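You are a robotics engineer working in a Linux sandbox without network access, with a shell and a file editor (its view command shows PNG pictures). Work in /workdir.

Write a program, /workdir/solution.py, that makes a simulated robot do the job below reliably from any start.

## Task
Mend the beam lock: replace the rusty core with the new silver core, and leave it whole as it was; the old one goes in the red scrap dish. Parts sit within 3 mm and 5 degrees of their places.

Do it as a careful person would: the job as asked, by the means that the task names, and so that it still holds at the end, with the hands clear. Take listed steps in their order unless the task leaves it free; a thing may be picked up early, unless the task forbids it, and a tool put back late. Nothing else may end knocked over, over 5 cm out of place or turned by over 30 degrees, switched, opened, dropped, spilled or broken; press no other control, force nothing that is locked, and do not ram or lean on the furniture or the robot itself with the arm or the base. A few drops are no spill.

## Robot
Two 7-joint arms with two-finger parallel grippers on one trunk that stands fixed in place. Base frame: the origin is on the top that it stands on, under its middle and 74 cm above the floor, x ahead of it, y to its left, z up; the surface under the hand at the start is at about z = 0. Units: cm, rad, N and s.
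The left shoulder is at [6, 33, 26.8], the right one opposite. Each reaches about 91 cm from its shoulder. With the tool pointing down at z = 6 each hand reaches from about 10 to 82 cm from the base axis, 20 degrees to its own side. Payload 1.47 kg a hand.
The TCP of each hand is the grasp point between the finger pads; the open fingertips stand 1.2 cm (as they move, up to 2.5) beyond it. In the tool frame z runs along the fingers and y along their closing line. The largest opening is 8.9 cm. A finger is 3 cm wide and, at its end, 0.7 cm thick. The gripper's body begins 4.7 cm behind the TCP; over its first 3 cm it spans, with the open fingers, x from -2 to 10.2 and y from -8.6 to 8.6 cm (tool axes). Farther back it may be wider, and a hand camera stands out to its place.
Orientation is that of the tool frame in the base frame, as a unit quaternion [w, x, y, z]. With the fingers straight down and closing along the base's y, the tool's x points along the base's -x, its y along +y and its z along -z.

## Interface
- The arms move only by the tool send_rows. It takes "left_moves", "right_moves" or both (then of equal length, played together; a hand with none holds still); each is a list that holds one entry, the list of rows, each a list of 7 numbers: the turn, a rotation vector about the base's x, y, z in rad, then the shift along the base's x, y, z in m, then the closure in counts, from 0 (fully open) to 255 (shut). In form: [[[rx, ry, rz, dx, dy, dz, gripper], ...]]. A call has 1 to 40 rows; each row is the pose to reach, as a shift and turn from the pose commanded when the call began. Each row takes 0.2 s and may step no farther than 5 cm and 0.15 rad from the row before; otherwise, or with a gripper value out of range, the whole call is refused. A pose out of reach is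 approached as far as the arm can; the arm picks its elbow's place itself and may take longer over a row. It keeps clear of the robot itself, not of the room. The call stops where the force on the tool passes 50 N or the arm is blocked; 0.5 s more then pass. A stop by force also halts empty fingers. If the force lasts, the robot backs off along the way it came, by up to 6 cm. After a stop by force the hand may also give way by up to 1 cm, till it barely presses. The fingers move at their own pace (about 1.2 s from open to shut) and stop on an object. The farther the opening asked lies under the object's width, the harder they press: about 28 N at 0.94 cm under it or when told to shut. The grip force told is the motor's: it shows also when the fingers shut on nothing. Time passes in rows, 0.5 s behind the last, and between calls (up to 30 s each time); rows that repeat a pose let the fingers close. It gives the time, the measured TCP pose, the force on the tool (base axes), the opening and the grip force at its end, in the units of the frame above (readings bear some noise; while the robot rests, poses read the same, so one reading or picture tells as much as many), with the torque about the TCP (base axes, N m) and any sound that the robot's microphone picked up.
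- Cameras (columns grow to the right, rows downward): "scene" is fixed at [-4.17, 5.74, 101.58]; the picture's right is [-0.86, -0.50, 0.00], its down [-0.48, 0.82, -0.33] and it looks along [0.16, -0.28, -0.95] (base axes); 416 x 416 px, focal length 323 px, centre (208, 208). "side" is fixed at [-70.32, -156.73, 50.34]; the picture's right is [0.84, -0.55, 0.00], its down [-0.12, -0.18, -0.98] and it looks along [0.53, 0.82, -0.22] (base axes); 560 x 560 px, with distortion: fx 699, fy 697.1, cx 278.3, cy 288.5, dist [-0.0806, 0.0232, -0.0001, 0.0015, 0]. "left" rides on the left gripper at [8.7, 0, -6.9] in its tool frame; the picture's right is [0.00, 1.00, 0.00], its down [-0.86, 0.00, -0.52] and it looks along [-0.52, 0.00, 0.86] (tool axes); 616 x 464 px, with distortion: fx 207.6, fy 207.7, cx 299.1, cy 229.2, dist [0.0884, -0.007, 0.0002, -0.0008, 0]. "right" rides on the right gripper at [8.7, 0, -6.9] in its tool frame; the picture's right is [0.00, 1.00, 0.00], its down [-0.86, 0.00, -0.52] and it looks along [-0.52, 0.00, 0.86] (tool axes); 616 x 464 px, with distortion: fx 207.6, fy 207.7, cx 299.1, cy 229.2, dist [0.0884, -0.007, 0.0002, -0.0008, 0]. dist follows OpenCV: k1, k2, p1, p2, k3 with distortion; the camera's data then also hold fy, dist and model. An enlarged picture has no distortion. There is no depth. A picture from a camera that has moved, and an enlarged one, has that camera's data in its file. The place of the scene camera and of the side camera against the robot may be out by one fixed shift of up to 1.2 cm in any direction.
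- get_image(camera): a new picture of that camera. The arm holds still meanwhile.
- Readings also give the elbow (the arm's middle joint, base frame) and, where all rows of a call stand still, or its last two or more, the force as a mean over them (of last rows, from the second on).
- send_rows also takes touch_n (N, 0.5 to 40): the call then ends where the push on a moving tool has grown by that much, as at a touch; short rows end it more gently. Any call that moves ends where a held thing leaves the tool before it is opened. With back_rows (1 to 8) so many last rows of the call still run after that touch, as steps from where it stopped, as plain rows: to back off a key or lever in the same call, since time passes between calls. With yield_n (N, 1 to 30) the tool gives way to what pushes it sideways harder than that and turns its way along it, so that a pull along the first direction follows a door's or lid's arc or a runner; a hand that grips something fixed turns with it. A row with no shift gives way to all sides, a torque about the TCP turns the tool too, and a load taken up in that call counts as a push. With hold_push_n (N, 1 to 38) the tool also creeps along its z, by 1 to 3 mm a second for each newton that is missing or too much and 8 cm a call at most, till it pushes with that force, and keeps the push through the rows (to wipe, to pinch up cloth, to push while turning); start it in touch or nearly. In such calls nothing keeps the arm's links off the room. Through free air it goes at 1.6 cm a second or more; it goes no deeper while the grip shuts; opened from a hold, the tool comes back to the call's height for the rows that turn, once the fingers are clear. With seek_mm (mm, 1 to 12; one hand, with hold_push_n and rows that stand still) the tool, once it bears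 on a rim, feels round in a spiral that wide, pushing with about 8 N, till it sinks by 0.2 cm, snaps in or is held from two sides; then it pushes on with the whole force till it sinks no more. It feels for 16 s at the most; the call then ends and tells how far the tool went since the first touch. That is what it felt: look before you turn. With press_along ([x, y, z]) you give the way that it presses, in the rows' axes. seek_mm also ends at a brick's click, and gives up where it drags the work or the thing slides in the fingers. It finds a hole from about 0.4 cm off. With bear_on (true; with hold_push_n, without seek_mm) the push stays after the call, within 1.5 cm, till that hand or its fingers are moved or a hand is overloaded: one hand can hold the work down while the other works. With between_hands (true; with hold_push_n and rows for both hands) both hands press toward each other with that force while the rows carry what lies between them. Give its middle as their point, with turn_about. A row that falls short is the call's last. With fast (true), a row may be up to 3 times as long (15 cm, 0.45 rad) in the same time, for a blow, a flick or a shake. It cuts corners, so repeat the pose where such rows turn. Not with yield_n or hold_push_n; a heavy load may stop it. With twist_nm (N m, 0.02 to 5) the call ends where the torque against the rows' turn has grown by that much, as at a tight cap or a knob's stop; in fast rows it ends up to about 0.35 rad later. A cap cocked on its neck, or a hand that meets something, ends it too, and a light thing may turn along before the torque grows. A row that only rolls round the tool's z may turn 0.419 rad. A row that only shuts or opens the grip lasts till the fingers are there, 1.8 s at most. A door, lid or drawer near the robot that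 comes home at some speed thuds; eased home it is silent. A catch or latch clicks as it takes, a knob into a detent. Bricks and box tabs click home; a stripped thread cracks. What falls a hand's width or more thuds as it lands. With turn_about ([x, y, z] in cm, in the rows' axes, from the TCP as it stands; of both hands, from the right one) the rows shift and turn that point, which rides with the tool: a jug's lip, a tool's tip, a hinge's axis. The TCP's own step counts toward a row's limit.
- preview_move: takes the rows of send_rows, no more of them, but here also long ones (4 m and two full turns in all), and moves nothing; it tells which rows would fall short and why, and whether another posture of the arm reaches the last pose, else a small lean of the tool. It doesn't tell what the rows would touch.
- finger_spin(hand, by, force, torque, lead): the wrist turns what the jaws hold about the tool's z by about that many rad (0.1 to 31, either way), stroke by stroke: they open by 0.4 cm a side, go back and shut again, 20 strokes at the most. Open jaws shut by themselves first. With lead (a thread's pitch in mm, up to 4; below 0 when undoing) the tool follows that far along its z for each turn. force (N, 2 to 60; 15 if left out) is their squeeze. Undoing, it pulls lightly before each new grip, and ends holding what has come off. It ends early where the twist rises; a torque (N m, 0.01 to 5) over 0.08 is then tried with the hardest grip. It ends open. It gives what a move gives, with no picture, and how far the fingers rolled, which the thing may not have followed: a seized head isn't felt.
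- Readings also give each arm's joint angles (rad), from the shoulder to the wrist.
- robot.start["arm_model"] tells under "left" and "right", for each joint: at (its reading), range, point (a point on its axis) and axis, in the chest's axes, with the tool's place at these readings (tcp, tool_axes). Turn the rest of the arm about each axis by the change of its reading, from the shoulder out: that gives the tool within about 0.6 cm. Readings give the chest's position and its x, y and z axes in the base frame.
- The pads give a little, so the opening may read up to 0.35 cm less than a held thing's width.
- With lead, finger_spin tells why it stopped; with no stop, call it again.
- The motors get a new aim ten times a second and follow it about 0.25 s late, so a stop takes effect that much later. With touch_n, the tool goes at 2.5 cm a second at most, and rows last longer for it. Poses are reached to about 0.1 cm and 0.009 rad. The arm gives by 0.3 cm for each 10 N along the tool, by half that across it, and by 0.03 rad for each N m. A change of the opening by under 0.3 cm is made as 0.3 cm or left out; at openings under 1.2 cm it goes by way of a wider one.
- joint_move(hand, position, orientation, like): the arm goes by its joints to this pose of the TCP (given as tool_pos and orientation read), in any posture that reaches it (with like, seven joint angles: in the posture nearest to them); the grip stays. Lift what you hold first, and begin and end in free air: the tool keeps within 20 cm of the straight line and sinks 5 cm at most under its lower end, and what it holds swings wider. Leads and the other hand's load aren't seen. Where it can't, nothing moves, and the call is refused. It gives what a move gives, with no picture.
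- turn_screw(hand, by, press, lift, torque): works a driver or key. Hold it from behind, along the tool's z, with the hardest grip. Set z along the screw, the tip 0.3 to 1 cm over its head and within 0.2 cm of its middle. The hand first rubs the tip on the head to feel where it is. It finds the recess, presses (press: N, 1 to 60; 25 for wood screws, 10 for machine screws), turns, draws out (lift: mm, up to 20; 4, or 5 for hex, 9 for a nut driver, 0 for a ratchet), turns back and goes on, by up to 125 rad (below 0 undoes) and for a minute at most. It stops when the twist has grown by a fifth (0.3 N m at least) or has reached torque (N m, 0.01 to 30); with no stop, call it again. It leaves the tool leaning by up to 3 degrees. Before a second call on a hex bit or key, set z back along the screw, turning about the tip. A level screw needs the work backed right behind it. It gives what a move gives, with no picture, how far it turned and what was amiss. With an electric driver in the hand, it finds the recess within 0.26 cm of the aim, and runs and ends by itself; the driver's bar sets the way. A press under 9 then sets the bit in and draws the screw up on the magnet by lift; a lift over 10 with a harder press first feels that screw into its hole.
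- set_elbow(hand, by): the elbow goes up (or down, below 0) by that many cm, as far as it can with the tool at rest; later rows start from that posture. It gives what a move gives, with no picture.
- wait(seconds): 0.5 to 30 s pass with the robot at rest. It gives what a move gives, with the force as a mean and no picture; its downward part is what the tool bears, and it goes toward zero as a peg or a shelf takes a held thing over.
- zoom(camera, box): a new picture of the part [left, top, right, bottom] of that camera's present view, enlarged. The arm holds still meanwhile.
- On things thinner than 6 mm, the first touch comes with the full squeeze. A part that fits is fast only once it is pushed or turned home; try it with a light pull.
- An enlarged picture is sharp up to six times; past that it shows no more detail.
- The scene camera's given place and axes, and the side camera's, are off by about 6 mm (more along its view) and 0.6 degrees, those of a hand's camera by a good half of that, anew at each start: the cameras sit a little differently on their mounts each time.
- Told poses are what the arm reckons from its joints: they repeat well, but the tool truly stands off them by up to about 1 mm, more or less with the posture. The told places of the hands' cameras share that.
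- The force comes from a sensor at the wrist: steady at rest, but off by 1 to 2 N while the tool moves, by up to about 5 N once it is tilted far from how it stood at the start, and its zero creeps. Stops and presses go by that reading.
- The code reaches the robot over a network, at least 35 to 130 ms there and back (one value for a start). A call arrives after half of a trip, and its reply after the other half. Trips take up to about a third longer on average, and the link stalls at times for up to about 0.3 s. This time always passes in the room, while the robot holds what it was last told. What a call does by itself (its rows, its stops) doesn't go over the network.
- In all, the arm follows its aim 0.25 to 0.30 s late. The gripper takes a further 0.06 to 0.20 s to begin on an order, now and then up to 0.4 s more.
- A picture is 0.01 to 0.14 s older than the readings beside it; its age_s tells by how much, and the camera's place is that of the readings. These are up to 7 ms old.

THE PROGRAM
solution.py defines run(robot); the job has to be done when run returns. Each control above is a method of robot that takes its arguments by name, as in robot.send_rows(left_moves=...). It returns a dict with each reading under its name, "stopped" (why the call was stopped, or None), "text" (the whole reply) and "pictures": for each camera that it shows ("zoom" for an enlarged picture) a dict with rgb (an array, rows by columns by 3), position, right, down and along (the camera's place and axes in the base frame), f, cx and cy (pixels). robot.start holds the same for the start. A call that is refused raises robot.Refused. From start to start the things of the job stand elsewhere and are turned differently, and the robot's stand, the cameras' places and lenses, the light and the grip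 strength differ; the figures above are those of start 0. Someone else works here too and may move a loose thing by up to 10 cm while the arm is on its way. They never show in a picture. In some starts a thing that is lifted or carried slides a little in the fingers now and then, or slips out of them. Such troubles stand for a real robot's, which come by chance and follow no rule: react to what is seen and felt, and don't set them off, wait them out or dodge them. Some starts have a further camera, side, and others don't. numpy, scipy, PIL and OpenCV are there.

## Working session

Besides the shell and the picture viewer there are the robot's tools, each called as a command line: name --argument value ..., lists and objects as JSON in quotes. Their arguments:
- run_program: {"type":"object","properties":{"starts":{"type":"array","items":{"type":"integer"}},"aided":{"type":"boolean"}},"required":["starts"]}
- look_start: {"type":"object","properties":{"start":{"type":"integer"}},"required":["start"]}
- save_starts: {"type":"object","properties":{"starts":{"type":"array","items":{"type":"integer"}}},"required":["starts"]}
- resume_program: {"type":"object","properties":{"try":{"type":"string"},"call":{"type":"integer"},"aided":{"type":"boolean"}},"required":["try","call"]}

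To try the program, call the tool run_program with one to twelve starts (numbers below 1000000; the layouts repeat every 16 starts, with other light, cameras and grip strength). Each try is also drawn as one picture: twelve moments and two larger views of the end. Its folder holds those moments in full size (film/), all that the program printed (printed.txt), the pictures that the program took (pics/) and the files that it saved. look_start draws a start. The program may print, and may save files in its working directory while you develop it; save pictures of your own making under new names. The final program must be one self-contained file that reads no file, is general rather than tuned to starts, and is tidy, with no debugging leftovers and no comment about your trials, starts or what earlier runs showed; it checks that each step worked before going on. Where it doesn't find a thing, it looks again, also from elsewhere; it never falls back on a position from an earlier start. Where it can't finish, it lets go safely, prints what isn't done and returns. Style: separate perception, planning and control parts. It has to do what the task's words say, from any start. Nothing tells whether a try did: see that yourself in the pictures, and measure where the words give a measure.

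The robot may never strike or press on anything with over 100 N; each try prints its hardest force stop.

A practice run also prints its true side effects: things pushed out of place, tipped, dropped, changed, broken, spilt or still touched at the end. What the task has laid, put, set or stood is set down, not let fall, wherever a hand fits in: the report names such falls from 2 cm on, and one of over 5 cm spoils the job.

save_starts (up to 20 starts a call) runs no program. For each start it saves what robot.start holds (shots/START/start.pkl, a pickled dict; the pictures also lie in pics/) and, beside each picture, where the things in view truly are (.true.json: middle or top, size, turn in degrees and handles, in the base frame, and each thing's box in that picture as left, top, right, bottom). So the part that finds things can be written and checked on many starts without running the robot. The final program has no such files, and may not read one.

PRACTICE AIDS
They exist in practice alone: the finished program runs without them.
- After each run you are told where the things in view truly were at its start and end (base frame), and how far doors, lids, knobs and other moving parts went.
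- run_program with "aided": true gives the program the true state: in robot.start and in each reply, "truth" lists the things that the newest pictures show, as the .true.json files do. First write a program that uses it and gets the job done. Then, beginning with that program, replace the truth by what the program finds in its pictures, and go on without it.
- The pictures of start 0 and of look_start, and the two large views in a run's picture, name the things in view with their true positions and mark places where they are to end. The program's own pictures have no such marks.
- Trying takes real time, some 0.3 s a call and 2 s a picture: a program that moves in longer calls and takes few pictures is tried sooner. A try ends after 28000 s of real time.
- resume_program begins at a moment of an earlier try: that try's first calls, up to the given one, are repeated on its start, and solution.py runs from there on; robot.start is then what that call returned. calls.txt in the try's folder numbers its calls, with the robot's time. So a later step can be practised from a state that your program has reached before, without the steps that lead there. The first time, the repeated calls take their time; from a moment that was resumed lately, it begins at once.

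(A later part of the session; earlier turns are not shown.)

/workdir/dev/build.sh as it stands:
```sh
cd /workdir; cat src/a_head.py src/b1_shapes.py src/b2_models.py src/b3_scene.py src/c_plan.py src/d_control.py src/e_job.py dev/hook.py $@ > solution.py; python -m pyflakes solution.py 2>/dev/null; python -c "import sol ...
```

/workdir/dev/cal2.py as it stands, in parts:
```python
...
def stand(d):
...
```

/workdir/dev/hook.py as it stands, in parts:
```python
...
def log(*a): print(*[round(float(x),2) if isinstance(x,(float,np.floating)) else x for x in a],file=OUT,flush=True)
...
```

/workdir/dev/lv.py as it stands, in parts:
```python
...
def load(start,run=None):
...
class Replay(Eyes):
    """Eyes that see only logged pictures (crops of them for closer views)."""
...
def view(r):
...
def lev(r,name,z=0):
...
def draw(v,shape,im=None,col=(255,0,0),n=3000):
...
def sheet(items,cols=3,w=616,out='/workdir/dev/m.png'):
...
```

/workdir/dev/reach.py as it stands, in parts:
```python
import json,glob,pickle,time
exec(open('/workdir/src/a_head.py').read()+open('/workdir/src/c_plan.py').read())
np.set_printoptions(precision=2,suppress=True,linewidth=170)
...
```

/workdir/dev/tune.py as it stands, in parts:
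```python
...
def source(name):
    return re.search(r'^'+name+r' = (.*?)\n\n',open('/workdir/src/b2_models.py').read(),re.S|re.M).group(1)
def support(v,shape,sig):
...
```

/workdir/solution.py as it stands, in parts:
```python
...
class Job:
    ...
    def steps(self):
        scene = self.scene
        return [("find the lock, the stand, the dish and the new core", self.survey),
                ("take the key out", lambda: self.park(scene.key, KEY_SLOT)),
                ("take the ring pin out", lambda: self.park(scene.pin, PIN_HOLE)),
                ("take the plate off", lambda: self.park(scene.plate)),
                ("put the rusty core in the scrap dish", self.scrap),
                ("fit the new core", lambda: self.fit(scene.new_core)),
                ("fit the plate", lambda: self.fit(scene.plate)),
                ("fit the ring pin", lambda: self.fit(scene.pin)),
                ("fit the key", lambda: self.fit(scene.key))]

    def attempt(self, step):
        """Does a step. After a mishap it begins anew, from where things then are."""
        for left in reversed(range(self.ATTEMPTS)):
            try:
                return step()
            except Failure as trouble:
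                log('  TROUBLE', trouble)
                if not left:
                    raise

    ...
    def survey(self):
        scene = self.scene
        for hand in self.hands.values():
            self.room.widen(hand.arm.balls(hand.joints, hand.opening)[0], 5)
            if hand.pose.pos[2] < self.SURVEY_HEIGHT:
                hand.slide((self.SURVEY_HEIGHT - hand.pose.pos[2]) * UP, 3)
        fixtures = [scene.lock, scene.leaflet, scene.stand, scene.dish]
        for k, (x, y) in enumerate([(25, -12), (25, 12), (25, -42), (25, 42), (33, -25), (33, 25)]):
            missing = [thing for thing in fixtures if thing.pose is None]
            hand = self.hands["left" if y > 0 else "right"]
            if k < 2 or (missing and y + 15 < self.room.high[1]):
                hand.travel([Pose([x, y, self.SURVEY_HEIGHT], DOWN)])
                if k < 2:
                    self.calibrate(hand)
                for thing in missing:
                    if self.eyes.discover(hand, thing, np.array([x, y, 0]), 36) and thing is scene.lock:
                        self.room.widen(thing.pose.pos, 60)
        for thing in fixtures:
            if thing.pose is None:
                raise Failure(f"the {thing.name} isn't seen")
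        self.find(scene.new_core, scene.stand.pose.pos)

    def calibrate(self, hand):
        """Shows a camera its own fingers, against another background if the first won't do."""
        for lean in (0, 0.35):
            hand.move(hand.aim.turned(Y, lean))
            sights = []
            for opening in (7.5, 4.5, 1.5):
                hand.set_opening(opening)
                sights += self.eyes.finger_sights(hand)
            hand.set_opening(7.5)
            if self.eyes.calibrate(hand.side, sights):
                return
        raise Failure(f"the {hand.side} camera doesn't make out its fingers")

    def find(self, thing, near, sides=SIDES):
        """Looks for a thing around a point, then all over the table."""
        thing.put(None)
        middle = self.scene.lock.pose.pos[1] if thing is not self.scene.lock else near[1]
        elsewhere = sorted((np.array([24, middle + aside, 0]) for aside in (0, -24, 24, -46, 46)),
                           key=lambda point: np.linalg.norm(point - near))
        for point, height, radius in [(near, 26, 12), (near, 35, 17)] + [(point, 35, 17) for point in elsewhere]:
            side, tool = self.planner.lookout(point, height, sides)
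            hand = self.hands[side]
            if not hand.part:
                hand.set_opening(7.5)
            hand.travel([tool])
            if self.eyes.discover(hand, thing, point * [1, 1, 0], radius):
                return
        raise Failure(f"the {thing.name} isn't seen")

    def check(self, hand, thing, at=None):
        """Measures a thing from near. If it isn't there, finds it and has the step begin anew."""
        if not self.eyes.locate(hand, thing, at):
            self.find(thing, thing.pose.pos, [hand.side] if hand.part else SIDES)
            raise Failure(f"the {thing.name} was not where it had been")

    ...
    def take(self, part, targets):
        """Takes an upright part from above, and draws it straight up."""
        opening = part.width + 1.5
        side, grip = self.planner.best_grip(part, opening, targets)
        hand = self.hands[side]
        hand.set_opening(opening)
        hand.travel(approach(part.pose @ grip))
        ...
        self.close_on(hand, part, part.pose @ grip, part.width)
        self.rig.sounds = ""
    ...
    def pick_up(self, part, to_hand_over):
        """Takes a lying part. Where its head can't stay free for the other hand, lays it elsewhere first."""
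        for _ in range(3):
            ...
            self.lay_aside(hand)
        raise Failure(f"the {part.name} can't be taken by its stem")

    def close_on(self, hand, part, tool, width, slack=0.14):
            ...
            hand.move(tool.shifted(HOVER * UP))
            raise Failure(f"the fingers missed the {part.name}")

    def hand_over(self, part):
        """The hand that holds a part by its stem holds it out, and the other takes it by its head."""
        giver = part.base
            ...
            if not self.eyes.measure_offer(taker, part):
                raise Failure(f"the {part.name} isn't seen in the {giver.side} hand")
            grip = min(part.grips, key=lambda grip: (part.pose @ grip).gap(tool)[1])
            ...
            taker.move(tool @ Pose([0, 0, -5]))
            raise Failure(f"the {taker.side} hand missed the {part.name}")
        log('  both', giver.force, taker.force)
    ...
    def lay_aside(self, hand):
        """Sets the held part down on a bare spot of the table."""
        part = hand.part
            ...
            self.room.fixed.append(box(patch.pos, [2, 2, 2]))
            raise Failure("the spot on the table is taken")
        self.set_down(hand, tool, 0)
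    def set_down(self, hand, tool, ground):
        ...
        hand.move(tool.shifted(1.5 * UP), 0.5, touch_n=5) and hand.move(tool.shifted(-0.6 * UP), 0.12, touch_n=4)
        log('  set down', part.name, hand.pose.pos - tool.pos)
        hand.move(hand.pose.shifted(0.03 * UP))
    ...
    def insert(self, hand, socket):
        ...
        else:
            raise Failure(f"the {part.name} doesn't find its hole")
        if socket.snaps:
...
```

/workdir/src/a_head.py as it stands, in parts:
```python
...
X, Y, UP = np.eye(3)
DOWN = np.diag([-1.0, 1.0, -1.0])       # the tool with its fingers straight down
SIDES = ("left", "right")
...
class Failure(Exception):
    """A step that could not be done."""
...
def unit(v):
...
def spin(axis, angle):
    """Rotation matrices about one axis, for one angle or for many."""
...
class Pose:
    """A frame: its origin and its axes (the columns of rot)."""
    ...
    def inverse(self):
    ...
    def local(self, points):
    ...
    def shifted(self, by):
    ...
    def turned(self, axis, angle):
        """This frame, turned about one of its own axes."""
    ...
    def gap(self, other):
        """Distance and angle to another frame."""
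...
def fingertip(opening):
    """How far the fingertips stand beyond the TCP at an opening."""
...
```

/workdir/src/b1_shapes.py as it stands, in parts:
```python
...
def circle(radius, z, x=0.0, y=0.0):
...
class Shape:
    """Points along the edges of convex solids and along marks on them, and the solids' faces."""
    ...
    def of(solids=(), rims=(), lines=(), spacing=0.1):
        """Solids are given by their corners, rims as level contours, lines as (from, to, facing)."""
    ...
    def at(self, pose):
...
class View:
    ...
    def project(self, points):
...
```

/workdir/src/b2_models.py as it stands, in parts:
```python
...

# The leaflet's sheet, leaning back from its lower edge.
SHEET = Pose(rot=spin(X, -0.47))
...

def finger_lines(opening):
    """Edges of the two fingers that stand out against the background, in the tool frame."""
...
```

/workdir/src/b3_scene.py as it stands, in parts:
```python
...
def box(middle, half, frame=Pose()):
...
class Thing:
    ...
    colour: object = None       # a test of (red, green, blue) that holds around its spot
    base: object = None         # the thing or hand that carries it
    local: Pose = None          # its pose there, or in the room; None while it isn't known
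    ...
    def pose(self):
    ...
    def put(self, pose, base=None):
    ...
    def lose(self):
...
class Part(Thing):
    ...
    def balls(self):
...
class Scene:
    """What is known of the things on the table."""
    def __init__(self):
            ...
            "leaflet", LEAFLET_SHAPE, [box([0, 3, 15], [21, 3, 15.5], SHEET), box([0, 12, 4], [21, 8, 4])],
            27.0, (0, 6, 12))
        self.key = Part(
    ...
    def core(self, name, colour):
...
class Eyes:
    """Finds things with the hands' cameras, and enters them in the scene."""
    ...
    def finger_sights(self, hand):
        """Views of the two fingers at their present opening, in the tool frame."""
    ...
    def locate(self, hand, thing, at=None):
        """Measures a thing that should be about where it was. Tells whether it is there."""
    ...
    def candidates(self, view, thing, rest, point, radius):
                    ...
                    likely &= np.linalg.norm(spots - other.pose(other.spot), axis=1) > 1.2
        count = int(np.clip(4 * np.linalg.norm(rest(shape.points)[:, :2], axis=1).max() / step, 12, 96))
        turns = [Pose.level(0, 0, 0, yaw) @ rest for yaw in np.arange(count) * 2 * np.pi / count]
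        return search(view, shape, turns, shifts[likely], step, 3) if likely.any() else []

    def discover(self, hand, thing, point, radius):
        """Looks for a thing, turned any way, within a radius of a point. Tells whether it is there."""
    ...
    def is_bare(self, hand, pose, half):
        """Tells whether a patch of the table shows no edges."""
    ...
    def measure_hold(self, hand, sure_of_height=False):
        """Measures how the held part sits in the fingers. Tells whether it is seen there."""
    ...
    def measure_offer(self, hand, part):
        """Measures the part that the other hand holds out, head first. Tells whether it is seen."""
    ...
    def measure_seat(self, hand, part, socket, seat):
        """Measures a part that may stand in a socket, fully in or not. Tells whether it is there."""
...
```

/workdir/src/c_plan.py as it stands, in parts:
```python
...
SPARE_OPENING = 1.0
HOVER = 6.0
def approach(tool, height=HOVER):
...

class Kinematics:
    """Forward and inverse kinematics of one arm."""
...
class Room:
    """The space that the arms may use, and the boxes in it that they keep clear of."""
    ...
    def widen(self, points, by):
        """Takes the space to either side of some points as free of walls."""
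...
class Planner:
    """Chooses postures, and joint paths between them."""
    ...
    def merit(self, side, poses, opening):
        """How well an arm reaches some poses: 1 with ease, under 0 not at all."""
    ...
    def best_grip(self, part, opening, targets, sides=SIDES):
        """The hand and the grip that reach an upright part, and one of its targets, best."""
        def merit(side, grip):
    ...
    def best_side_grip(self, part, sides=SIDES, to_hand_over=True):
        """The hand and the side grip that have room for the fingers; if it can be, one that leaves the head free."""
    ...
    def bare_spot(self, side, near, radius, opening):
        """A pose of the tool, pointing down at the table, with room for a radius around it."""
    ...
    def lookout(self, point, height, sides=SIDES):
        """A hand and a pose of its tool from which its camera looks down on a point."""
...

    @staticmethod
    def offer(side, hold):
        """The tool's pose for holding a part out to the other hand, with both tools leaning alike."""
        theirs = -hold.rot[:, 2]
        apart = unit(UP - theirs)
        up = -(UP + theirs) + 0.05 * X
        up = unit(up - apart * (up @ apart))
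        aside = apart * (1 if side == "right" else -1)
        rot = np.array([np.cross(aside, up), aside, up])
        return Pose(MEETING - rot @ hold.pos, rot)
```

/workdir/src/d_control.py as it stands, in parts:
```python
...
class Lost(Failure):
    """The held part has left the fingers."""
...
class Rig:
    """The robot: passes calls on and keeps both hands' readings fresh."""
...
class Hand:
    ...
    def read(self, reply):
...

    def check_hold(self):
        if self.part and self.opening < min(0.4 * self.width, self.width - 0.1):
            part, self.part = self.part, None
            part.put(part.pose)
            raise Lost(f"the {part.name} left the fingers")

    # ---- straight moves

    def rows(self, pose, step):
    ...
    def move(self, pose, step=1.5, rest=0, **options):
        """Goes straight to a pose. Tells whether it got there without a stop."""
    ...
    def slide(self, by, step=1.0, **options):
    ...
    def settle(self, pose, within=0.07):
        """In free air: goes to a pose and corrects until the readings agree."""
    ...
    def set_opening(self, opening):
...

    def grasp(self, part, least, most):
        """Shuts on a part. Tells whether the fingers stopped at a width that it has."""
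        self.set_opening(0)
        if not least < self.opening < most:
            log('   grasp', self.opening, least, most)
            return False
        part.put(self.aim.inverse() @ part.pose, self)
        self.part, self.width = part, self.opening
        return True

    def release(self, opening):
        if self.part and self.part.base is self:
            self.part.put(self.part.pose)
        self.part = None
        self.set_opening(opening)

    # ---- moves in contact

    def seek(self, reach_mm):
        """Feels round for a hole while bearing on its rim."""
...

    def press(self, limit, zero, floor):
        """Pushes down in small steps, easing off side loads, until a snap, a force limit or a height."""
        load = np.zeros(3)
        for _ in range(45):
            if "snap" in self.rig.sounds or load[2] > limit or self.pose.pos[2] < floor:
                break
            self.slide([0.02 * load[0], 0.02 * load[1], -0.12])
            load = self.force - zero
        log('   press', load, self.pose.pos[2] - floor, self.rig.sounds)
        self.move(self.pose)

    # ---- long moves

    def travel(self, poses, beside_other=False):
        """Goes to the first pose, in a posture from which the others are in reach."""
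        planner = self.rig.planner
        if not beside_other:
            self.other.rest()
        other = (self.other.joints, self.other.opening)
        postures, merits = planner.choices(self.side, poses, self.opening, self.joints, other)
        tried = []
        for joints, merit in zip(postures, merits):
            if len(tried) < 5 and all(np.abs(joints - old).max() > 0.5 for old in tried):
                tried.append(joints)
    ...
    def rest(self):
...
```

View /workdir/dev/m.png

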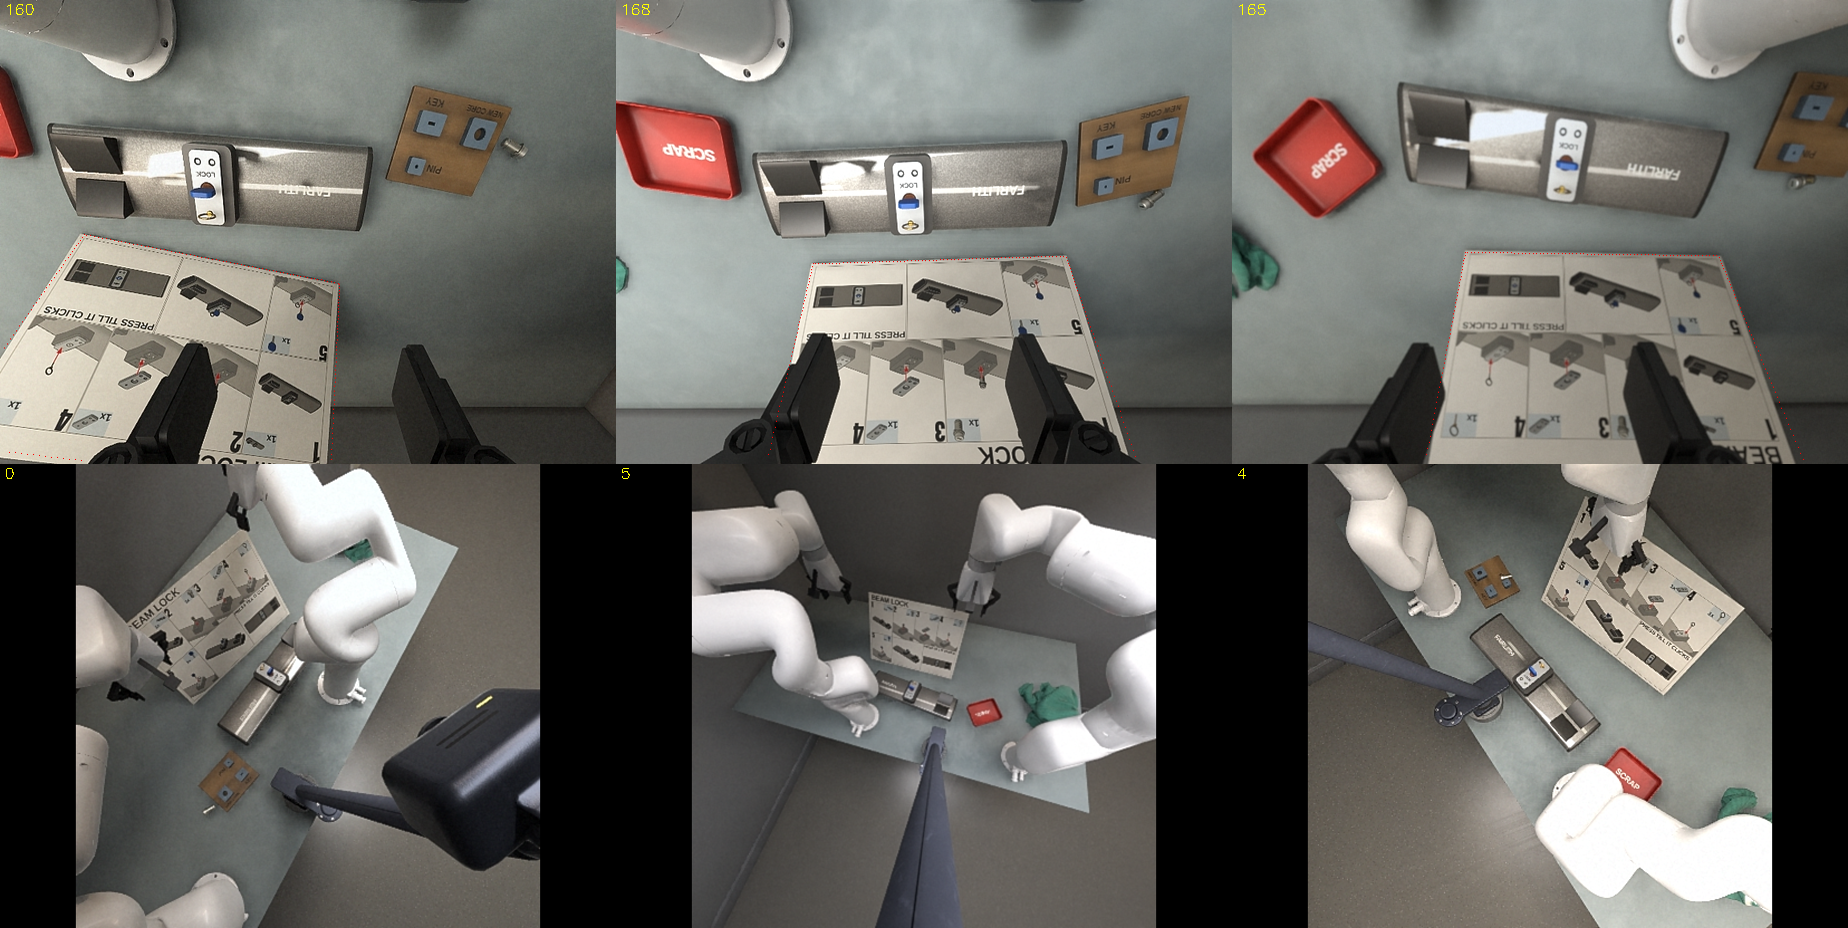

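```bash
cd /workdir; python - <<'EOF'
s=open('src/b2_models.py').read()
a=s.index("# The leaflet's sheet"); b=s.index('def finger_lines')
s=s[:a]+'''# The leaflet's sheet leans back from its lower edge; that edge and the lower half of its sides are looked for.
SHEET = Pose(rot=spin(X, -0.47))
SHEET_CORNERS = SHEET([[-20.9, 0, 15], [-20.9, 0, 0.1], [20.9, 0, 0.1], [20.9, 0, 15]])
LEAFLET_SHAPE = Shape.of(lines=[(*SHEET_CORNERS[k:k + 2], SHEET(-Y)) for k in range(3)], spacing=0.3)


'''+s[b:]
open('src/b2_models.py','w').write(s)
EOF
sed -i 's/27.0, (0, 6, 12))/24.0, (0, 2, 4))/' src/b3_scene.py
python dev/t7.py leaflet | cut -c1-150
```

```text
160 leafle 0 -15 1.9 0.95/0.70(0.4,1)
161 leafle 0  32 2.1 0.84/0.54(21.5,22) 0.79/0.30(22.8,114) 0.78/0.27(26.0,111)
161 leafle 1   8 1.9 0.96/0.71(0.4,1)
162 leafle 0 -12 1.9 0.96/0.72(0.3,0)
162 leafle 1 -36 2.0 0.87/0.39(23.9,106) 0.86/0.39(23.9,106) 0.85/0.41(25.8,74)
163 leafle 0   0 1.8 0.97/0.79(0.2,0)
163 leafle 1 -24 1.8 0.95/0.84(16.7,0)
164 leafle 0   8 1.8 0.96/0.83(17.9,0)
164 leafle 1 -16 1.8 0.97/0.78(20.5,0)
165 leafle 0  33 2.0 0.88/0.58(21.1,21) 0.83/0.33(22.1,115) 0.83/0.27(23.1,121)
165 leafle 1   9 1.8 0.94/0.78(0.3,0)
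166 leafle 0   5 1.8 0.96/0.81(0.1,0)
166 leafle 1 -19 1.8 0.93/0.72(0.2,0)
167 leafle 0  -5 1.8 0.95/0.77(0.2,0)
167 leafle 1 -29 1.9 0.83/0.45(18.5,111) 0.79/0.86(3.9,180)
168 leafle 0   2 1.9 0.96/0.81(0.2,0)
168 leafle 1 -22 1.8 0.95/0.84(16.9,0)
169 leafle 0  13 1.8 0.97/0.76(0.2,0)
169 leafle 1 -11 1.8 0.94/0.73(0.4,0)
170 leafle 0  24 1.8 0.95/0.77(15.6,1)
170 leafle 1   0 1.9 0.95/0.54(16.7,2) 0.94/0.78(0.3,1)
171 leafle 0 -17 1.7 0.97/0.86(0.2,0)
172 leafle 0 -16 1.8 0.96/0.71(0.3,0)
173 leafle 0  25 1.9 0.95/0.30(28.1,139) 0.95/0.72(14.2,1)
173 leafle 1   1 1.7 0.97/0.80(0.2,0)
174 leafle 0  11 1.8 0.95/0.81(15.9,0)
174 leafle 1 -13 1.9 0.96/0.62(18.7,2) 0.95/0.84(0.1,0)
175 leafle 0  25 1.9 0.94/0.78(14.8,0)
175 leafle 1   1 1.9 0.97/0.80(0.1,1)
```

```bash
cd /workdir; cat > dev/x.py <<'EOF'
from lv import *
it=[]
for s,i in ((164,0),(163,1),(174,0)):
    L=load(s); e=Replay(L,i); e.discover(e.hand,e.scene.leaflet,L[i]['point'],36); v=view(L[i]); v.blockers=[]
    print(e.scene.leaflet.pose.pos,(lev(L[-1],'leaflet')@Pose([0,-9.65,0])).pos)
    it.append((str(s),draw(v,LEAFLET_SHAPE.at(e.scene.leaflet.pose),col=(0,0,255))))
sheet(it,3,616)
EOF
python dev/x.py
```

```text
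[52.13 -5.7   0.01] [34.28 -4.3   0.  ]
[ 50.71 -13.97  -0.01] [ 34.16 -11.84   0.  ]
[46.19 -2.71 -0.07] [30.37 -1.11  0.  ]
```

View /workdir/dev/m.png

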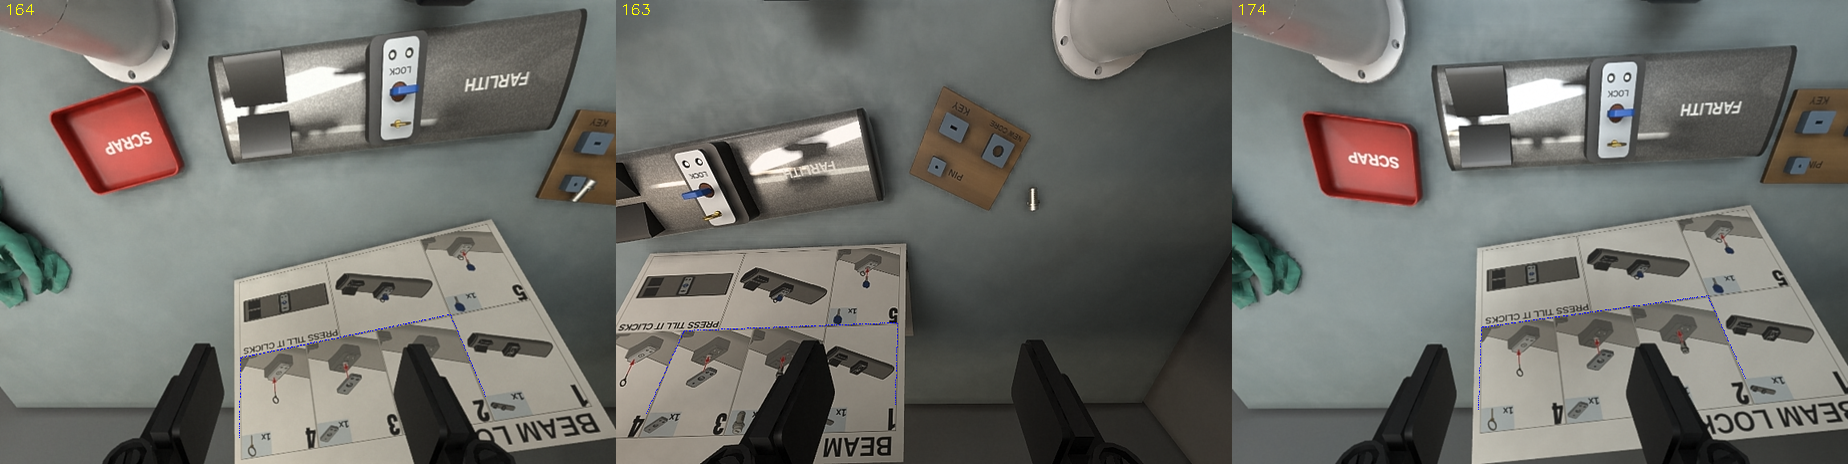

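```bash
cd /workdir; cat > dev/x.py <<'EOF'
from lv import *
L=load(169); e=Replay(L,0); e.discover(e.hand,e.scene.leaflet,L[0]['point'],36); v=view(L[0]); T=e.scene.leaflet.pose@SHEET
x,z=np.meshgrid(np.arange(-22,22,0.05),np.arange(30,-1,-0.05)); px=v.project(T(np.stack([x,0*x,z],-1))).astype('f4')
im=cv2.remap(v.rgb,px,None,cv2.INTER_CUBIC); cv2.imwrite('dev/m.png',im[...,::-1])
g=im.mean(2); 
def minima(p,co): 
    d=cv2.blur(p[None],(25,1))[0]-p; return [round(co[k],2) for k in range(1,len(p)-1) if d[k]>5 and d[k]>=d[k-1] and d[k]>d[k+1]]
print(minima(np.median(g[(z[:,0]>1)&(z[:,0]<10)],0),x[0]),minima(np.median(g[(z[:,0]>14)&(z[:,0]<22)],0),x[0]),minima(np.median(g[:,100:-100],1),z[:,0]))
EOF
python dev/x.py
```

```text
[np.float64(-21.25), np.float64(-20.05), np.float64(-19.9), np.float64(-18.75), np.float64(-18.4), np.float64(-18.05), np.float64(-17.7), np.float64(-17.3), np.float64(-16.9), np.float64(-15.55), np.float64(-15.2), np.float64(-14.1), np.float64(-13.85), np.float64(-10.25), np.float64(-10.1), np.float64(-1.8), np.float64(-1.6), np.float64(-1.4), np.float64(4.95), np.float64(20.0), np.float64(21.05)] [np.float64(-20.45), np.float64(-19.4), np.float64(-19.3), np.float64(-9.55), np.float64(-4.95), np.float64(-4.75), np.float64(-4.4), np.float64(-1.35), np.float64(0.15), np.float64(0.55), np.float64(1.35), np.float64(3.8), np.float64(4.75), np.float64(5.5), np.float64(7.3), np.float64(10.15), np.float64(12.3), np.float64(12.4), np.float64(12.6), np.float64(13.9), np.float64(14.95), np.float64(15.8), np.float64(19.85), np.float64(20.85)] [np.float64(28.25), np.float64(27.5), np.float64(19.75), np.float64(19.65), np.float64(19.55), np.float64(18.85), np.float64(18.75), np.float64(18.65), np.float64(14.5), np.float64(8.7), np.float64(5.85), np.float64(5.65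), np.float64(5.3), np.float64(5.05), np.float64(4.95), np.float64(0.85), np.float64(-0.1)]
```

View /workdir/dev/m.png

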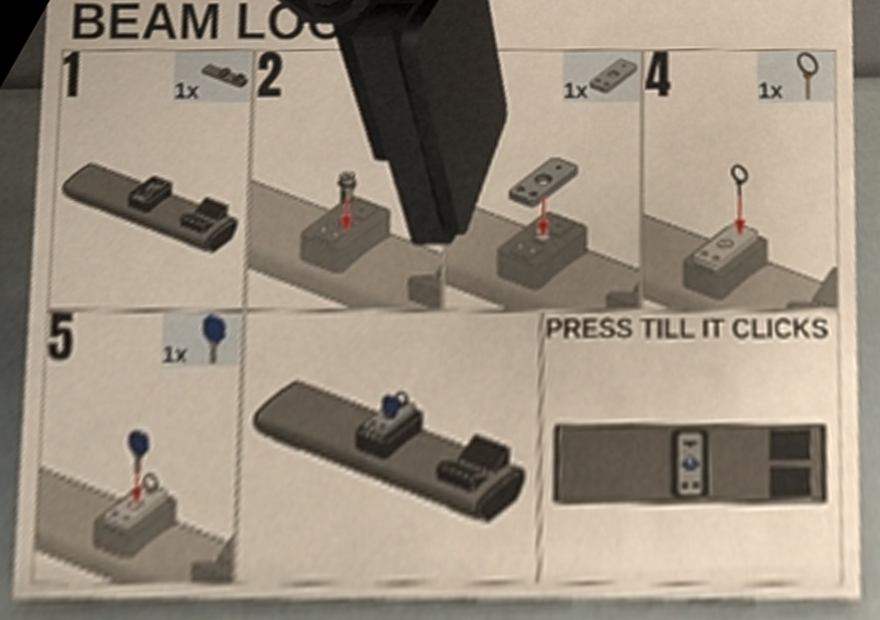

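```bash
cd /workdir; python - <<'EOF'
s=open('src/b2_models.py').read()
a=s.index("# The leaflet's sheet"); b=s.index('def finger_lines')
s=s[:a]+'''# The leaflet's sheet leans back from its lower edge. Its lower half is looked for, with the lines between its panels.
SHEET = Pose(rot=spin(X, -0.47))
LEAFLET_SHAPE = Shape.of(
    lines=[(SHEET([x, 0, 0.9]), SHEET([x, 0, 14.5]), SHEET(-Y)) for x in (-21.0, -10.0, 5.0, 21.0)]
    + [(SHEET([-20.0, 0, z]), SHEET([20.0, 0, z]), SHEET(-Y)) for z in (0.1, 14.5)], spacing=0.3)


'''+s[b:]
open('src/b2_models.py','w').write(s)
EOF
python dev/t7.py leaflet | cut -c1-150
```

```text
160 leafle 0 -15 2.4 0.96/0.77(0.3,0)
161 leafle 0  32 2.7 0.77/0.29(25.1,112) 0.73/0.18(23.9,77) 0.72/0.13(25.8,76)
161 leafle 1   8 2.5 0.95/0.80(0.3,0)
162 leafle 0 -12 2.5 0.94/0.73(0.3,0)
162 leafle 1 -36 2.8 0.83/0.18(27.1,74) 0.83/0.22(23.9,72) 0.76/0.23(23.6,67)
163 leafle 0   0 2.5 0.96/0.80(0.2,0)
163 leafle 1 -24 2.5 0.91/0.84(0.3,0)
164 leafle 0   8 2.7 0.93/0.75(0.1,1) 0.82/0.80(0.2,1)
164 leafle 1 -16 2.5 0.93/0.83(0.1,0)
165 leafle 0  33 2.6 0.78/0.77(0.7,180)
165 leafle 1   9 2.7 0.90/0.75(0.3,1)
166 leafle 0   5 2.7 0.93/0.83(0.0,0)
166 leafle 1 -19 2.7 0.93/0.71(0.1,0)
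167 leafle 0  -5 2.7 0.90/0.78(0.2,0)
167 leafle 1 -29 2.7 0.80/0.26(18.1,69) 0.78/0.70(8.9,180)
168 leafle 0   2 2.6 0.93/0.79(0.2,0)
168 leafle 1 -22 2.6 0.92/0.79(0.1,0)
169 leafle 0  13 2.6 0.95/0.78(0.1,0)
169 leafle 1 -11 2.8 0.90/0.71(0.4,0)
170 leafle 0  24 2.6 0.93/0.79(0.2,0)
170 leafle 1   0 2.6 0.92/0.77(0.3,0)
171 leafle 0 -17 2.6 0.96/0.84(0.1,0)
172 leafle 0 -16 2.6 0.95/0.78(0.2,0)
173 leafle 0  25 2.6 0.91/0.78(0.1,0)
173 leafle 1   1 2.6 0.91/0.84(0.2,0)
174 leafle 0  11 2.6 0.92/0.76(0.2,0)
174 leafle 1 -13 2.5 0.94/0.83(0.1,0)
175 leafle 0  25 2.7 0.88/0.45(16.7,171) 0.88/0.67(0.4,1)
175 leafle 1   1 2.5 0.93/0.84(0.1,0)
```

```bash
cd /workdir; python - <<'EOF'
s=open('src/b3_scene.py').read()
s=s.replace('''    base: object = None         # the thing or hand''','''    yaws: tuple = (0, 2 * np.pi)    # how it may be turned
    base: object = None         # the thing or hand''')
s=s.replace("24.0, (0, 2, 4))","24.0, (0, 2, 4), yaws=(-2.6, -0.5))")
s=s.replace('''        count = int(np.clip(4 * np.linalg.norm(rest(shape.points)[:, :2], axis=1).max() / step, 12, 96))
        turns = [Pose.level(0, 0, 0, yaw) @ rest for yaw in np.arange(count) * 2 * np.pi / count]
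''','''        apart = np.clip(1.5 * step / np.linalg.norm(rest(shape.points)[:, :2], axis=1).max(), 0.065, 0.5)
        turns = [Pose.level(0, 0, 0, yaw) @ rest for yaw in np.arange(*thing.yaws, apart)]
''')
open('src/b3_scene.py','w').write(s)

s=open('src/d_control.py').read()
a=s.index('    def check_hold'); b=s.index('    # ---- straight moves')
s=s[:a]+'''    def check_hold(self):
        if self.part and self.opening < min(0.4 * self.width, self.width - 0.1):
            part, self.part = self.part, None
            if part.base is self:
                part.lose()
                raise Lost(f"the {part.name} left the fingers")

'''+s[b:]
a=s.index('    def grasp('); b=s.index('    def release(')
s=s[:a]+'''    def grasp(self, part, least, most):
        """Shuts on a part. Tells whether the fingers stopped at a width that it has."""
        self.set_opening(0)
        if not least < self.opening < most:
            log('   grasp', self.opening, least, most)
            return False
        hold = self.aim.inverse() @ part.pose
        axis = hold.rot[:, 2]
        if abs(axis[1]) < 0.5:      # the pads bring the part's axis into their middle plane
            squared = Rotation.from_rotvec(np.cross(axis, unit(axis * [1, 0, 1]))).as_matrix()
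            hold = Pose(hold.pos * [1, 0, 1], squared @ hold.rot)
        part.put(hold, self)
        self.part, self.width = part, self.opening
        return True

'''+s[b:]
a=s.index('    def seek('); b=s.index('    # ---- long moves')
s=s[:a]+'''    def press(self, limit, zero, floor):
        """Pushes down in small steps, easing off side loads, until a snap, a force limit or a height."""
        load = self.force - zero
        for _ in range(45):
            if "snap" in self.rig.sounds or self.pose.pos[2] < floor:
                break
            self.slide([0.02 * load[0], 0.02 * load[1], -0.1])
            load = self.force - zero
            if load[2] > limit:
                break
        log('   press', load, self.pose.pos[2] - floor, self.rig.sounds)
        self.move(self.pose)

    def feel_down(self, floor):
        """Goes down gently until the tool bears on something. Tells whether it does above a height."""
        zero = self.force
        if self.slide((floor - self.aim.pos[2]) * UP, 0.1, touch_n=4):
            return False
        log('   touch', self.force - zero, self.pose.pos[2] - floor)
        self.press(5, zero, floor)
        return True

'''+s[b:]
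open('src/d_control.py','w').write(s)
EOF
cat > src/e_job.py <<'EOF'


# =============================================================================
# The job
# =============================================================================

class Job:
    ATTEMPTS = 7
    SURVEY_HEIGHT = 37.0
    SURVEY_PLACES = [(25, -12), (25, 12), (25, -42), (25, 42), (30, -27), (30, 27), (30, 0)]

    # Where to try for a hole, around the place at which it was seen.
    POKES = np.vstack([np.zeros(3), circle(0.17, 0)[::4], circle(0.33, 0)[::2]])

    def __init__(self, robot):
        self.scene = Scene()
        self.room = Room(self.scene)
        self.planner = Planner(robot.start, self.room)
        self.eyes = Eyes(robot, self.scene)
        self.rig = Rig(robot, self.planner)
        self.hands = self.rig.hands

    def steps(self):
        scene = self.scene
        return [("find the lock, the stand, the dish and the new core", self.survey),
                ("take the key out", lambda: self.park(scene.key)),
                ("take the ring pin out", lambda: self.park(scene.pin)),
                ("take the plate off", lambda: self.park(scene.plate)),
                ("put the rusty core in the scrap dish", self.scrap),
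                ("fit the new core", lambda: self.fit(scene.new_core)),
                ("fit the plate", lambda: self.fit(scene.plate)),
                ("fit the ring pin", lambda: self.fit(scene.pin)),
                ("fit the key", lambda: self.fit(scene.key)),
                ("take the hands away", self.withdraw)]

    def attempt(self, step):
        """Does a step. After a mishap it begins anew, from where things then are."""
        for left in reversed(range(self.ATTEMPTS)):
            try:
                return step()
            except Failure as trouble:
                log('  TROUBLE', trouble)
                if not left:
                    raise

    # ---- looking

    def survey(self):
        scene = self.scene
        for hand in self.hands.values():
            self.room.widen(hand.arm.balls(hand.joints, hand.opening)[0], 5)
            if hand.pose.pos[2] < self.SURVEY_HEIGHT:
                hand.slide((self.SURVEY_HEIGHT - hand.pose.pos[2]) * UP, 3)
        fixtures = [scene.lock, scene.leaflet, scene.stand, scene.dish]
        for k, (x, y) in enumerate(self.SURVEY_PLACES):
            missing = [thing for thing in fixtures if thing.pose is None]
            hand = self.hands["left" if y > 0 else "right"]
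            if k < 2 or (missing and y + 15 < self.room.high[1]):
                hand.travel([Pose([x, y, self.SURVEY_HEIGHT], DOWN)])
                if k < 2:
                    self.calibrate(hand)
                for thing in missing:
                    if self.eyes.discover(hand, thing, np.array([x, y, 0]), 28) and thing is scene.lock:
                        self.room.widen(thing.pose.pos, 60)
        for thing in fixtures:
            if thing.pose is None:
                raise Failure(f"the {thing.name} isn't seen")
        self.find(scene.new_core, scene.stand.pose.pos)

    def calibrate(self, hand):
        """Shows a camera its own fingers, against another background if the first won't do."""
        level = hand.aim
        for lean in (0, 0.35):
            hand.move(level.turned(Y, lean))
            sights = []
            for opening in (7.5, 4.5, 1.5):
                hand.set_opening(opening)
                sights += self.eyes.finger_sights(hand)
            hand.set_opening(7.5)
            hand.move(level)
            if self.eyes.calibrate(hand.side, sights):
                return
        raise Failure(f"the {hand.side} camera doesn't make out its fingers")

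    def find(self, thing, near, sides=SIDES):
        """Looks for a thing around a point, then all over the table."""
        middle = self.scene.lock.pose.pos[1]
        elsewhere = sorted((np.array([24, middle + aside, 0]) for aside in (0, -24, 24, -46, 46)),
                           key=lambda point: np.linalg.norm(point - near))
        for point, height, radius in [(near, 26, 12), (near, 35, 17)] + [(point, 35, 17) for point in elsewhere]:
            side, tool = self.planner.lookout(point, height, sides)
            hand = self.hands[side]
            if not hand.part:
                hand.set_opening(7.5)
            hand.travel([tool])
            if self.eyes.discover(hand, thing, point * [1, 1, 0], radius):
                return
        raise Failure(f"the {thing.name} isn't seen")

    def recover(self, part):
        """Finds a part that has gone missing: in a socket near where it last was, or lying about."""
        for socket in (part.home, part.berth):
            if socket and np.linalg.norm((socket.base.pose(socket.seats[0].pos) - part.trace)[:2]) < 2:
                side, tool = self.planner.lookout(part.trace, 19)
                hand = self.hands[side]
                hand.set_opening(7.5)
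                hand.travel([tool])
                self.check(hand, socket.base)
                if self.eyes.measure_seat(hand, part, socket, socket.seats[0]):
                    return
        self.find(part, part.trace)

    def check(self, hand, thing, at=None):
        """Measures a thing from near. If it isn't there, finds it and has the step begin anew."""
        if not self.eyes.locate(hand, thing, at):
            if isinstance(thing, Part):
                thing.lose()
            else:
                self.find(thing, thing.pose.pos, [hand.side] if hand.part else SIDES)
            raise Failure(f"the {thing.name} is not where it was")

    # ---- the steps

    def park(self, part):
        """Takes a part off the lock and puts it in its hole in the stand, or on the table."""
        if part.pose is None:
            self.recover(part)
        if part.base is self.scene.stand or (part.base is None and part.pose.pos[2] < 2):
            return
        socket = part.berth
        hand = self.fetch(part, [socket.base.pose @ seat for seat in socket.seats] if socket else [], False)
        if socket and part.local.rot[2, 2] < -0.8:
            self.insert(hand, socket)
        else:
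            self.lay_aside(hand)

    def scrap(self):
        part, dish = self.scene.old_core, self.scene.dish
        places = [Pose([x, y, 0.4], spin(UP, yaw)) for x, y in ((0, 0), (-2, -1), (2, -1), (-2, 1), (2, 1))
                  for yaw in np.arange(4) * np.pi / 2]
        hand = self.fetch(part, [dish.pose @ place for place in places[::3]], False)
        tools = [Pose(place.pos + 5 * UP, place.rot @ DOWN) for place in places]
        tool = max(tools, key=lambda tool: self.planner.merit(hand.side, approach(dish.pose @ tool), 3)
                   - 0.1 * np.linalg.norm(tool.pos[:2]))
        hand.travel(approach(dish.pose @ tool, 8))
        self.check(hand, dish)
        self.set_down(hand, dish.pose @ tool, 0.4)
        if np.any(np.abs(dish.pose.local(part.pose(part.spot))[:2]) > [6.3, 4.8]):
            raise Failure(f"the {part.name} lies beside the dish")

    def fit(self, part):
        socket = part.home
        hand = self.fetch(part, [socket.base.pose @ seat for seat in socket.seats], True)
        self.insert(hand, socket)

    def withdraw(self):
        for hand in self.hands.values():
            hand.rest()

    # ---- taking

    def fetch(self, part, targets, by_its_head):
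        """Gets a part into a hand. Gives that hand."""
        if part.pose is None:
            self.recover(part)
        if part.base not in self.hands.values():
            if part.upright:
                self.take(part, targets)
            else:
                self.pick_up(part, by_its_head)
        if by_its_head and part.local.rot[2, 2] > -0.8:
            self.hand_over(part)
        return part.base

    def take(self, part, targets):
        """Takes an upright part from above, and draws it straight up."""
        opening, base = part.width + 1.5, part.base
        side, grip = self.planner.best_grip(part, opening, targets)
        hand = self.hands[side]
        hand.set_opening(opening)
        hand.travel(approach(plumb(part.pose @ grip, part.pose(part.length * UP))))
        if base is self.scene.stand:
            self.check(hand, base, part.local(2 * UP))
            self.confirm(hand, part, part.berth)
        else:
            self.check(hand, base or part)
        self.close_on(hand, part, plumb(part.pose @ grip, part.pose(0.8 * part.length * UP)), part.width)
        self.rig.sounds = ""
        zero = hand.force
        hand.slide(1.2 * UP, 0.15)
        log('  pulled', part.name, hand.side, hand.force - zero, self.rig.sounds)
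        hand.slide((HOVER - 1.2) * UP)

    def pick_up(self, part, to_hand_over):
        """Takes a lying part. Where its head can't stay free for the other hand, lays it elsewhere first."""
        for _ in range(3):
            side, tool, width, head_free = self.planner.best_side_grip(part, SIDES, to_hand_over)
            hand = self.hands[side]
            hand.set_opening(width + SPARE_OPENING)
            hand.travel(approach(tool))
            grip = part.pose.inverse() @ tool
            self.check(hand, part)
            tool = part.pose @ grip
            log('  pick', side, grip.pos, width, head_free)
            self.close_on(hand, part, plumb(tool, tool.pos), width, 0.14 if head_free else 0.35)
            hand.slide(HOVER * UP)
            if head_free or not to_hand_over:
                return
            self.lay_aside(hand)
        raise Failure(f"the {part.name} can't be taken by its stem")

    def close_on(self, hand, part, tool, width, slack=0.14):
        opening = hand.opening
        hand.settle(tool.shifted(3 * UP))
        if not (hand.move(tool, 0.4, touch_n=6) and hand.grasp(part, width * (1 - slack) - 0.06,
                                                               width * (1 + slack) + 0.06)):
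            log('   closing', hand.pose.pos - tool.pos)
            hand.set_opening(opening)
            hand.move(tool.shifted(HOVER * UP))
            raise Failure(f"the fingers missed the {part.name}")

    def hand_over(self, part):
        """The hand that holds a part by its stem holds it out, and the other takes it by its head."""
        giver = part.base
        taker, opening = giver.other, part.width + 1.3
        giver.travel([self.planner.offer(giver.side, part.local)])
        taker.set_opening(opening)
        tool = self.planner.head_grip(part, giver.pose)
        taker.travel([tool @ Pose([0, 0, -5]), tool], beside_other=True)
        if not self.eyes.measure_offer(taker, part):
            raise Failure(f"the {part.name} isn't seen in the {giver.side} hand")
        tool = self.planner.head_grip(part, giver.pose, tool)
        taker.settle(tool @ Pose([0, 0, -2.5]))
        if not (taker.move(tool, 0.3, touch_n=6) and taker.grasp(part, part.width - 0.15, part.width + 0.15)):
            taker.set_opening(opening)
            taker.move(tool @ Pose([0, 0, -5]))
            raise Failure(f"the {taker.side} hand missed the {part.name}")
        log('  both', giver.force, taker.force)
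        giver.release(giver.width + 1.5)
        giver.move(giver.aim @ Pose([0, 0, -7]))
        taker.move(taker.aim @ Pose([0, 0, -2]))

    # ---- putting

    def lay_aside(self, hand):
        """Sets the held part down on a bare spot of the table."""
        part = hand.part
        tool = self.planner.bare_spot(hand.side, hand.pose.pos, part.size, hand.opening + 1.5)
        hand.travel(approach(tool, 9))
        patch = Pose(tool.pos * [1, 1, 0], tool.rot)
        if not self.eyes.is_bare(hand, patch, [0.8 * part.size, 3.2]):
            self.room.fixed.append(box(patch.pos, [2, 2, 2]))
            raise Failure("the spot on the table is taken")
        self.set_down(hand, tool, 0)

    def set_down(self, hand, tool, ground):
        """Lowers the held part at a pose of the tool until it touches the ground, lets go and sees where it lies."""
        part = hand.part
        lowest = min((tool @ part.local)(part.shape.points)[:, 2].min(), tool.pos[2] - fingertip(hand.opening))
        tool = tool.shifted((ground - lowest) * UP)
        if hand.move(tool.shifted(1.8 * UP), 0.5, touch_n=5):
            hand.move(tool.shifted(-1.0 * UP), 0.1, touch_n=4)
        log('  set down', part.name, hand.pose.pos - tool.pos)
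        if hand.pose.pos[2] > tool.pos[2] + 1.6:
            hand.move(tool.shifted(HOVER * UP))
            raise Failure(f"something is in the way of the {part.name}")
        hand.move(hand.pose.shifted(0.03 * UP))
        hand.release(hand.width + 1.2)
        hand.slide((HOVER + 3) * UP)
        hand.set_opening(7.5)
        part.lose()
        if not self.eyes.discover(hand, part, part.trace * [1, 1, 0], 5):
            raise Failure(f"the {part.name} isn't seen where it was set down")

    def insert(self, hand, socket):
        """Puts the held part into a socket, and sees that it sits there."""
        part, base = hand.part, socket.base
        seat = max(socket.seats, key=lambda seat: self.planner.merit(
            hand.side, approach(base.pose @ seat @ part.local.inverse()), hand.opening))
        hand.travel(approach(base.pose @ seat @ part.local.inverse(), socket.depth + 4.5))
        self.check(hand, base, seat(socket.depth * UP))
        self.eyes.measure_hold(hand)
        zero, self.rig.sounds = hand.force, ""
        tool = self.enter(hand, base.pose @ seat, socket.depth)
        if not socket.lean:
            if part.round:
                self.find_keyway(hand, tool)
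            hand.press(18, zero, tool.pos[2] - 0.7)
        hand.release(part.width + 1.3)
        part.put(seat, base)
        hand.aim = hand.pose
        hand.slide(3.4 * UP)
        if not socket.lean and "snap" not in self.rig.sounds:
            self.press_home(hand, part)
        hand.move(plumb(hand.aim, hand.aim.pos).shifted(3 * UP))
        hand.set_opening(part.width + 2)
        self.check(hand, base, seat(socket.depth * UP))
        self.confirm(hand, part, socket)
        if not socket.lean:
            distance, angle = seat.gap(part.local)
            log('  seated', distance, angle, self.rig.sounds)
            if "snap" not in self.rig.sounds or distance > 0.25 or angle > 0.12:
                raise Failure(f"the {part.name} hasn't snapped home")
            part.put(seat, base)

    def confirm(self, hand, part, socket):
        seat = min(socket.seats, key=lambda seat: seat.gap(part.local)[1])
        if not self.eyes.measure_seat(hand, part, socket, seat):
            part.lose()
            raise Failure(f"the {part.name} isn't in the {socket.base.name}")

    def enter(self, hand, seat, depth):
        """Lowers the held part into a hole, trying around it if it meets the rim. Gives the tool's pose at the seat."""
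        part = hand.part
        for k, poke in enumerate([np.zeros(3), *self.POKES]):
            tool = seat.shifted(poke) @ part.local.inverse()
            hand.settle(tool.shifted((depth + (0.5 if k else 1.0)) * UP), 0.05)
            touched = hand.feel_down(tool.pos[2] - 0.8)
            short = hand.pose.pos[2] - tool.pos[2]
            log('  insert', part.name, poke, short, self.rig.sounds)
            if touched and short < depth / 2:
                return tool
            hand.slide((depth + 0.8 - min(short, depth)) * UP, 0.3)
            if not touched:
                break
            if k == 0:      # it stood on the rim, which tells how far it sticks out of the fingers
                part.local = part.local.shifted((short - depth) * UP)
                hand.slide(3 * UP)
                self.eyes.measure_hold(hand, sure_of_height=True)
        hand.slide(4 * UP)
        raise Failure(f"the {part.name} doesn't find its hole")

    def find_keyway(self, hand, tool):
        """If the core's lugs stand on the housing, tries it at other turns until they sink in."""
        first = hand.pose
        if "snap" in self.rig.sounds or first.pos[2] - tool.pos[2] < 0.15:
            return
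        for angle in (0.085, -0.085, 0.17, -0.17, 0.255, -0.255):
            hand.slide(0.4 * UP, 0.2)
            hand.move(first.shifted(0.5 * UP).turned(UP, angle))
            hand.feel_down(first.pos[2] - 0.6)
            log('   twist', angle, hand.pose.pos[2] - first.pos[2])
            if hand.pose.pos[2] < first.pos[2] - 0.12:
                return
            if hand.pose.pos[2] > first.pos[2] + 0.12:
                break
        hand.slide(0.4 * UP, 0.2)
        hand.move(first.shifted(0.5 * UP))
        hand.feel_down(first.pos[2] - 0.6)

    def press_home(self, hand, part):
        """Presses on top of a part with the fingertips; on the plate, to either side of the core."""
        opening = 1.9 if part is self.scene.plate else 0
        top = part.pose((part.length + fingertip(opening)) * UP)
        top = plumb(Pose(top, hand.aim.rot), top)
        hand.set_opening(opening)
        hand.settle(top.shifted(1.5 * UP))
        zero = hand.force
        if hand.feel_down(top.pos[2] - 0.6):
            hand.press(38, zero, top.pos[2] - 0.6)
        hand.move(top.shifted(3 * UP))


def run(robot):
    job = Job(robot)
    for name, step in job.steps():
        log(name)
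        job.attempt(step)
EOF
python - <<'EOF'
s=open('/workdir/src/c_plan.py').read()
s=s.replace('''class Kinematics:''','''def plumb(tool, over):
    """The pose of the tool nearest to a given one that points straight down, over a point."""
    return Pose([over[0], over[1], tool.pos[2]], spin(UP, (tool @ Pose(rot=DOWN)).yaw) @ DOWN)


class Kinematics:''',1)
s+='''
    @staticmethod
    def head_grip(part, giver, near=None):
        """How to take the head of a part that another tool holds out: with the camera away from that tool."""
        tools = [part.pose @ grip for grip in part.grips]
        if part.round:
            away = tools[0].rot.T @ giver.rot[:, 2]
            return tools[0].turned(UP, np.arctan2(away[1], away[0]))
        if near:
            return min(tools, key=lambda tool: tool.gap(near)[1])
        return max(tools, key=lambda tool: tool.rot[:, 0] @ (giver.rot[:, 2] + X))
'''
open('/workdir/src/c_plan.py','w').write(s)
EOF
sh dev/build.sh
```

```text
(no output)
```

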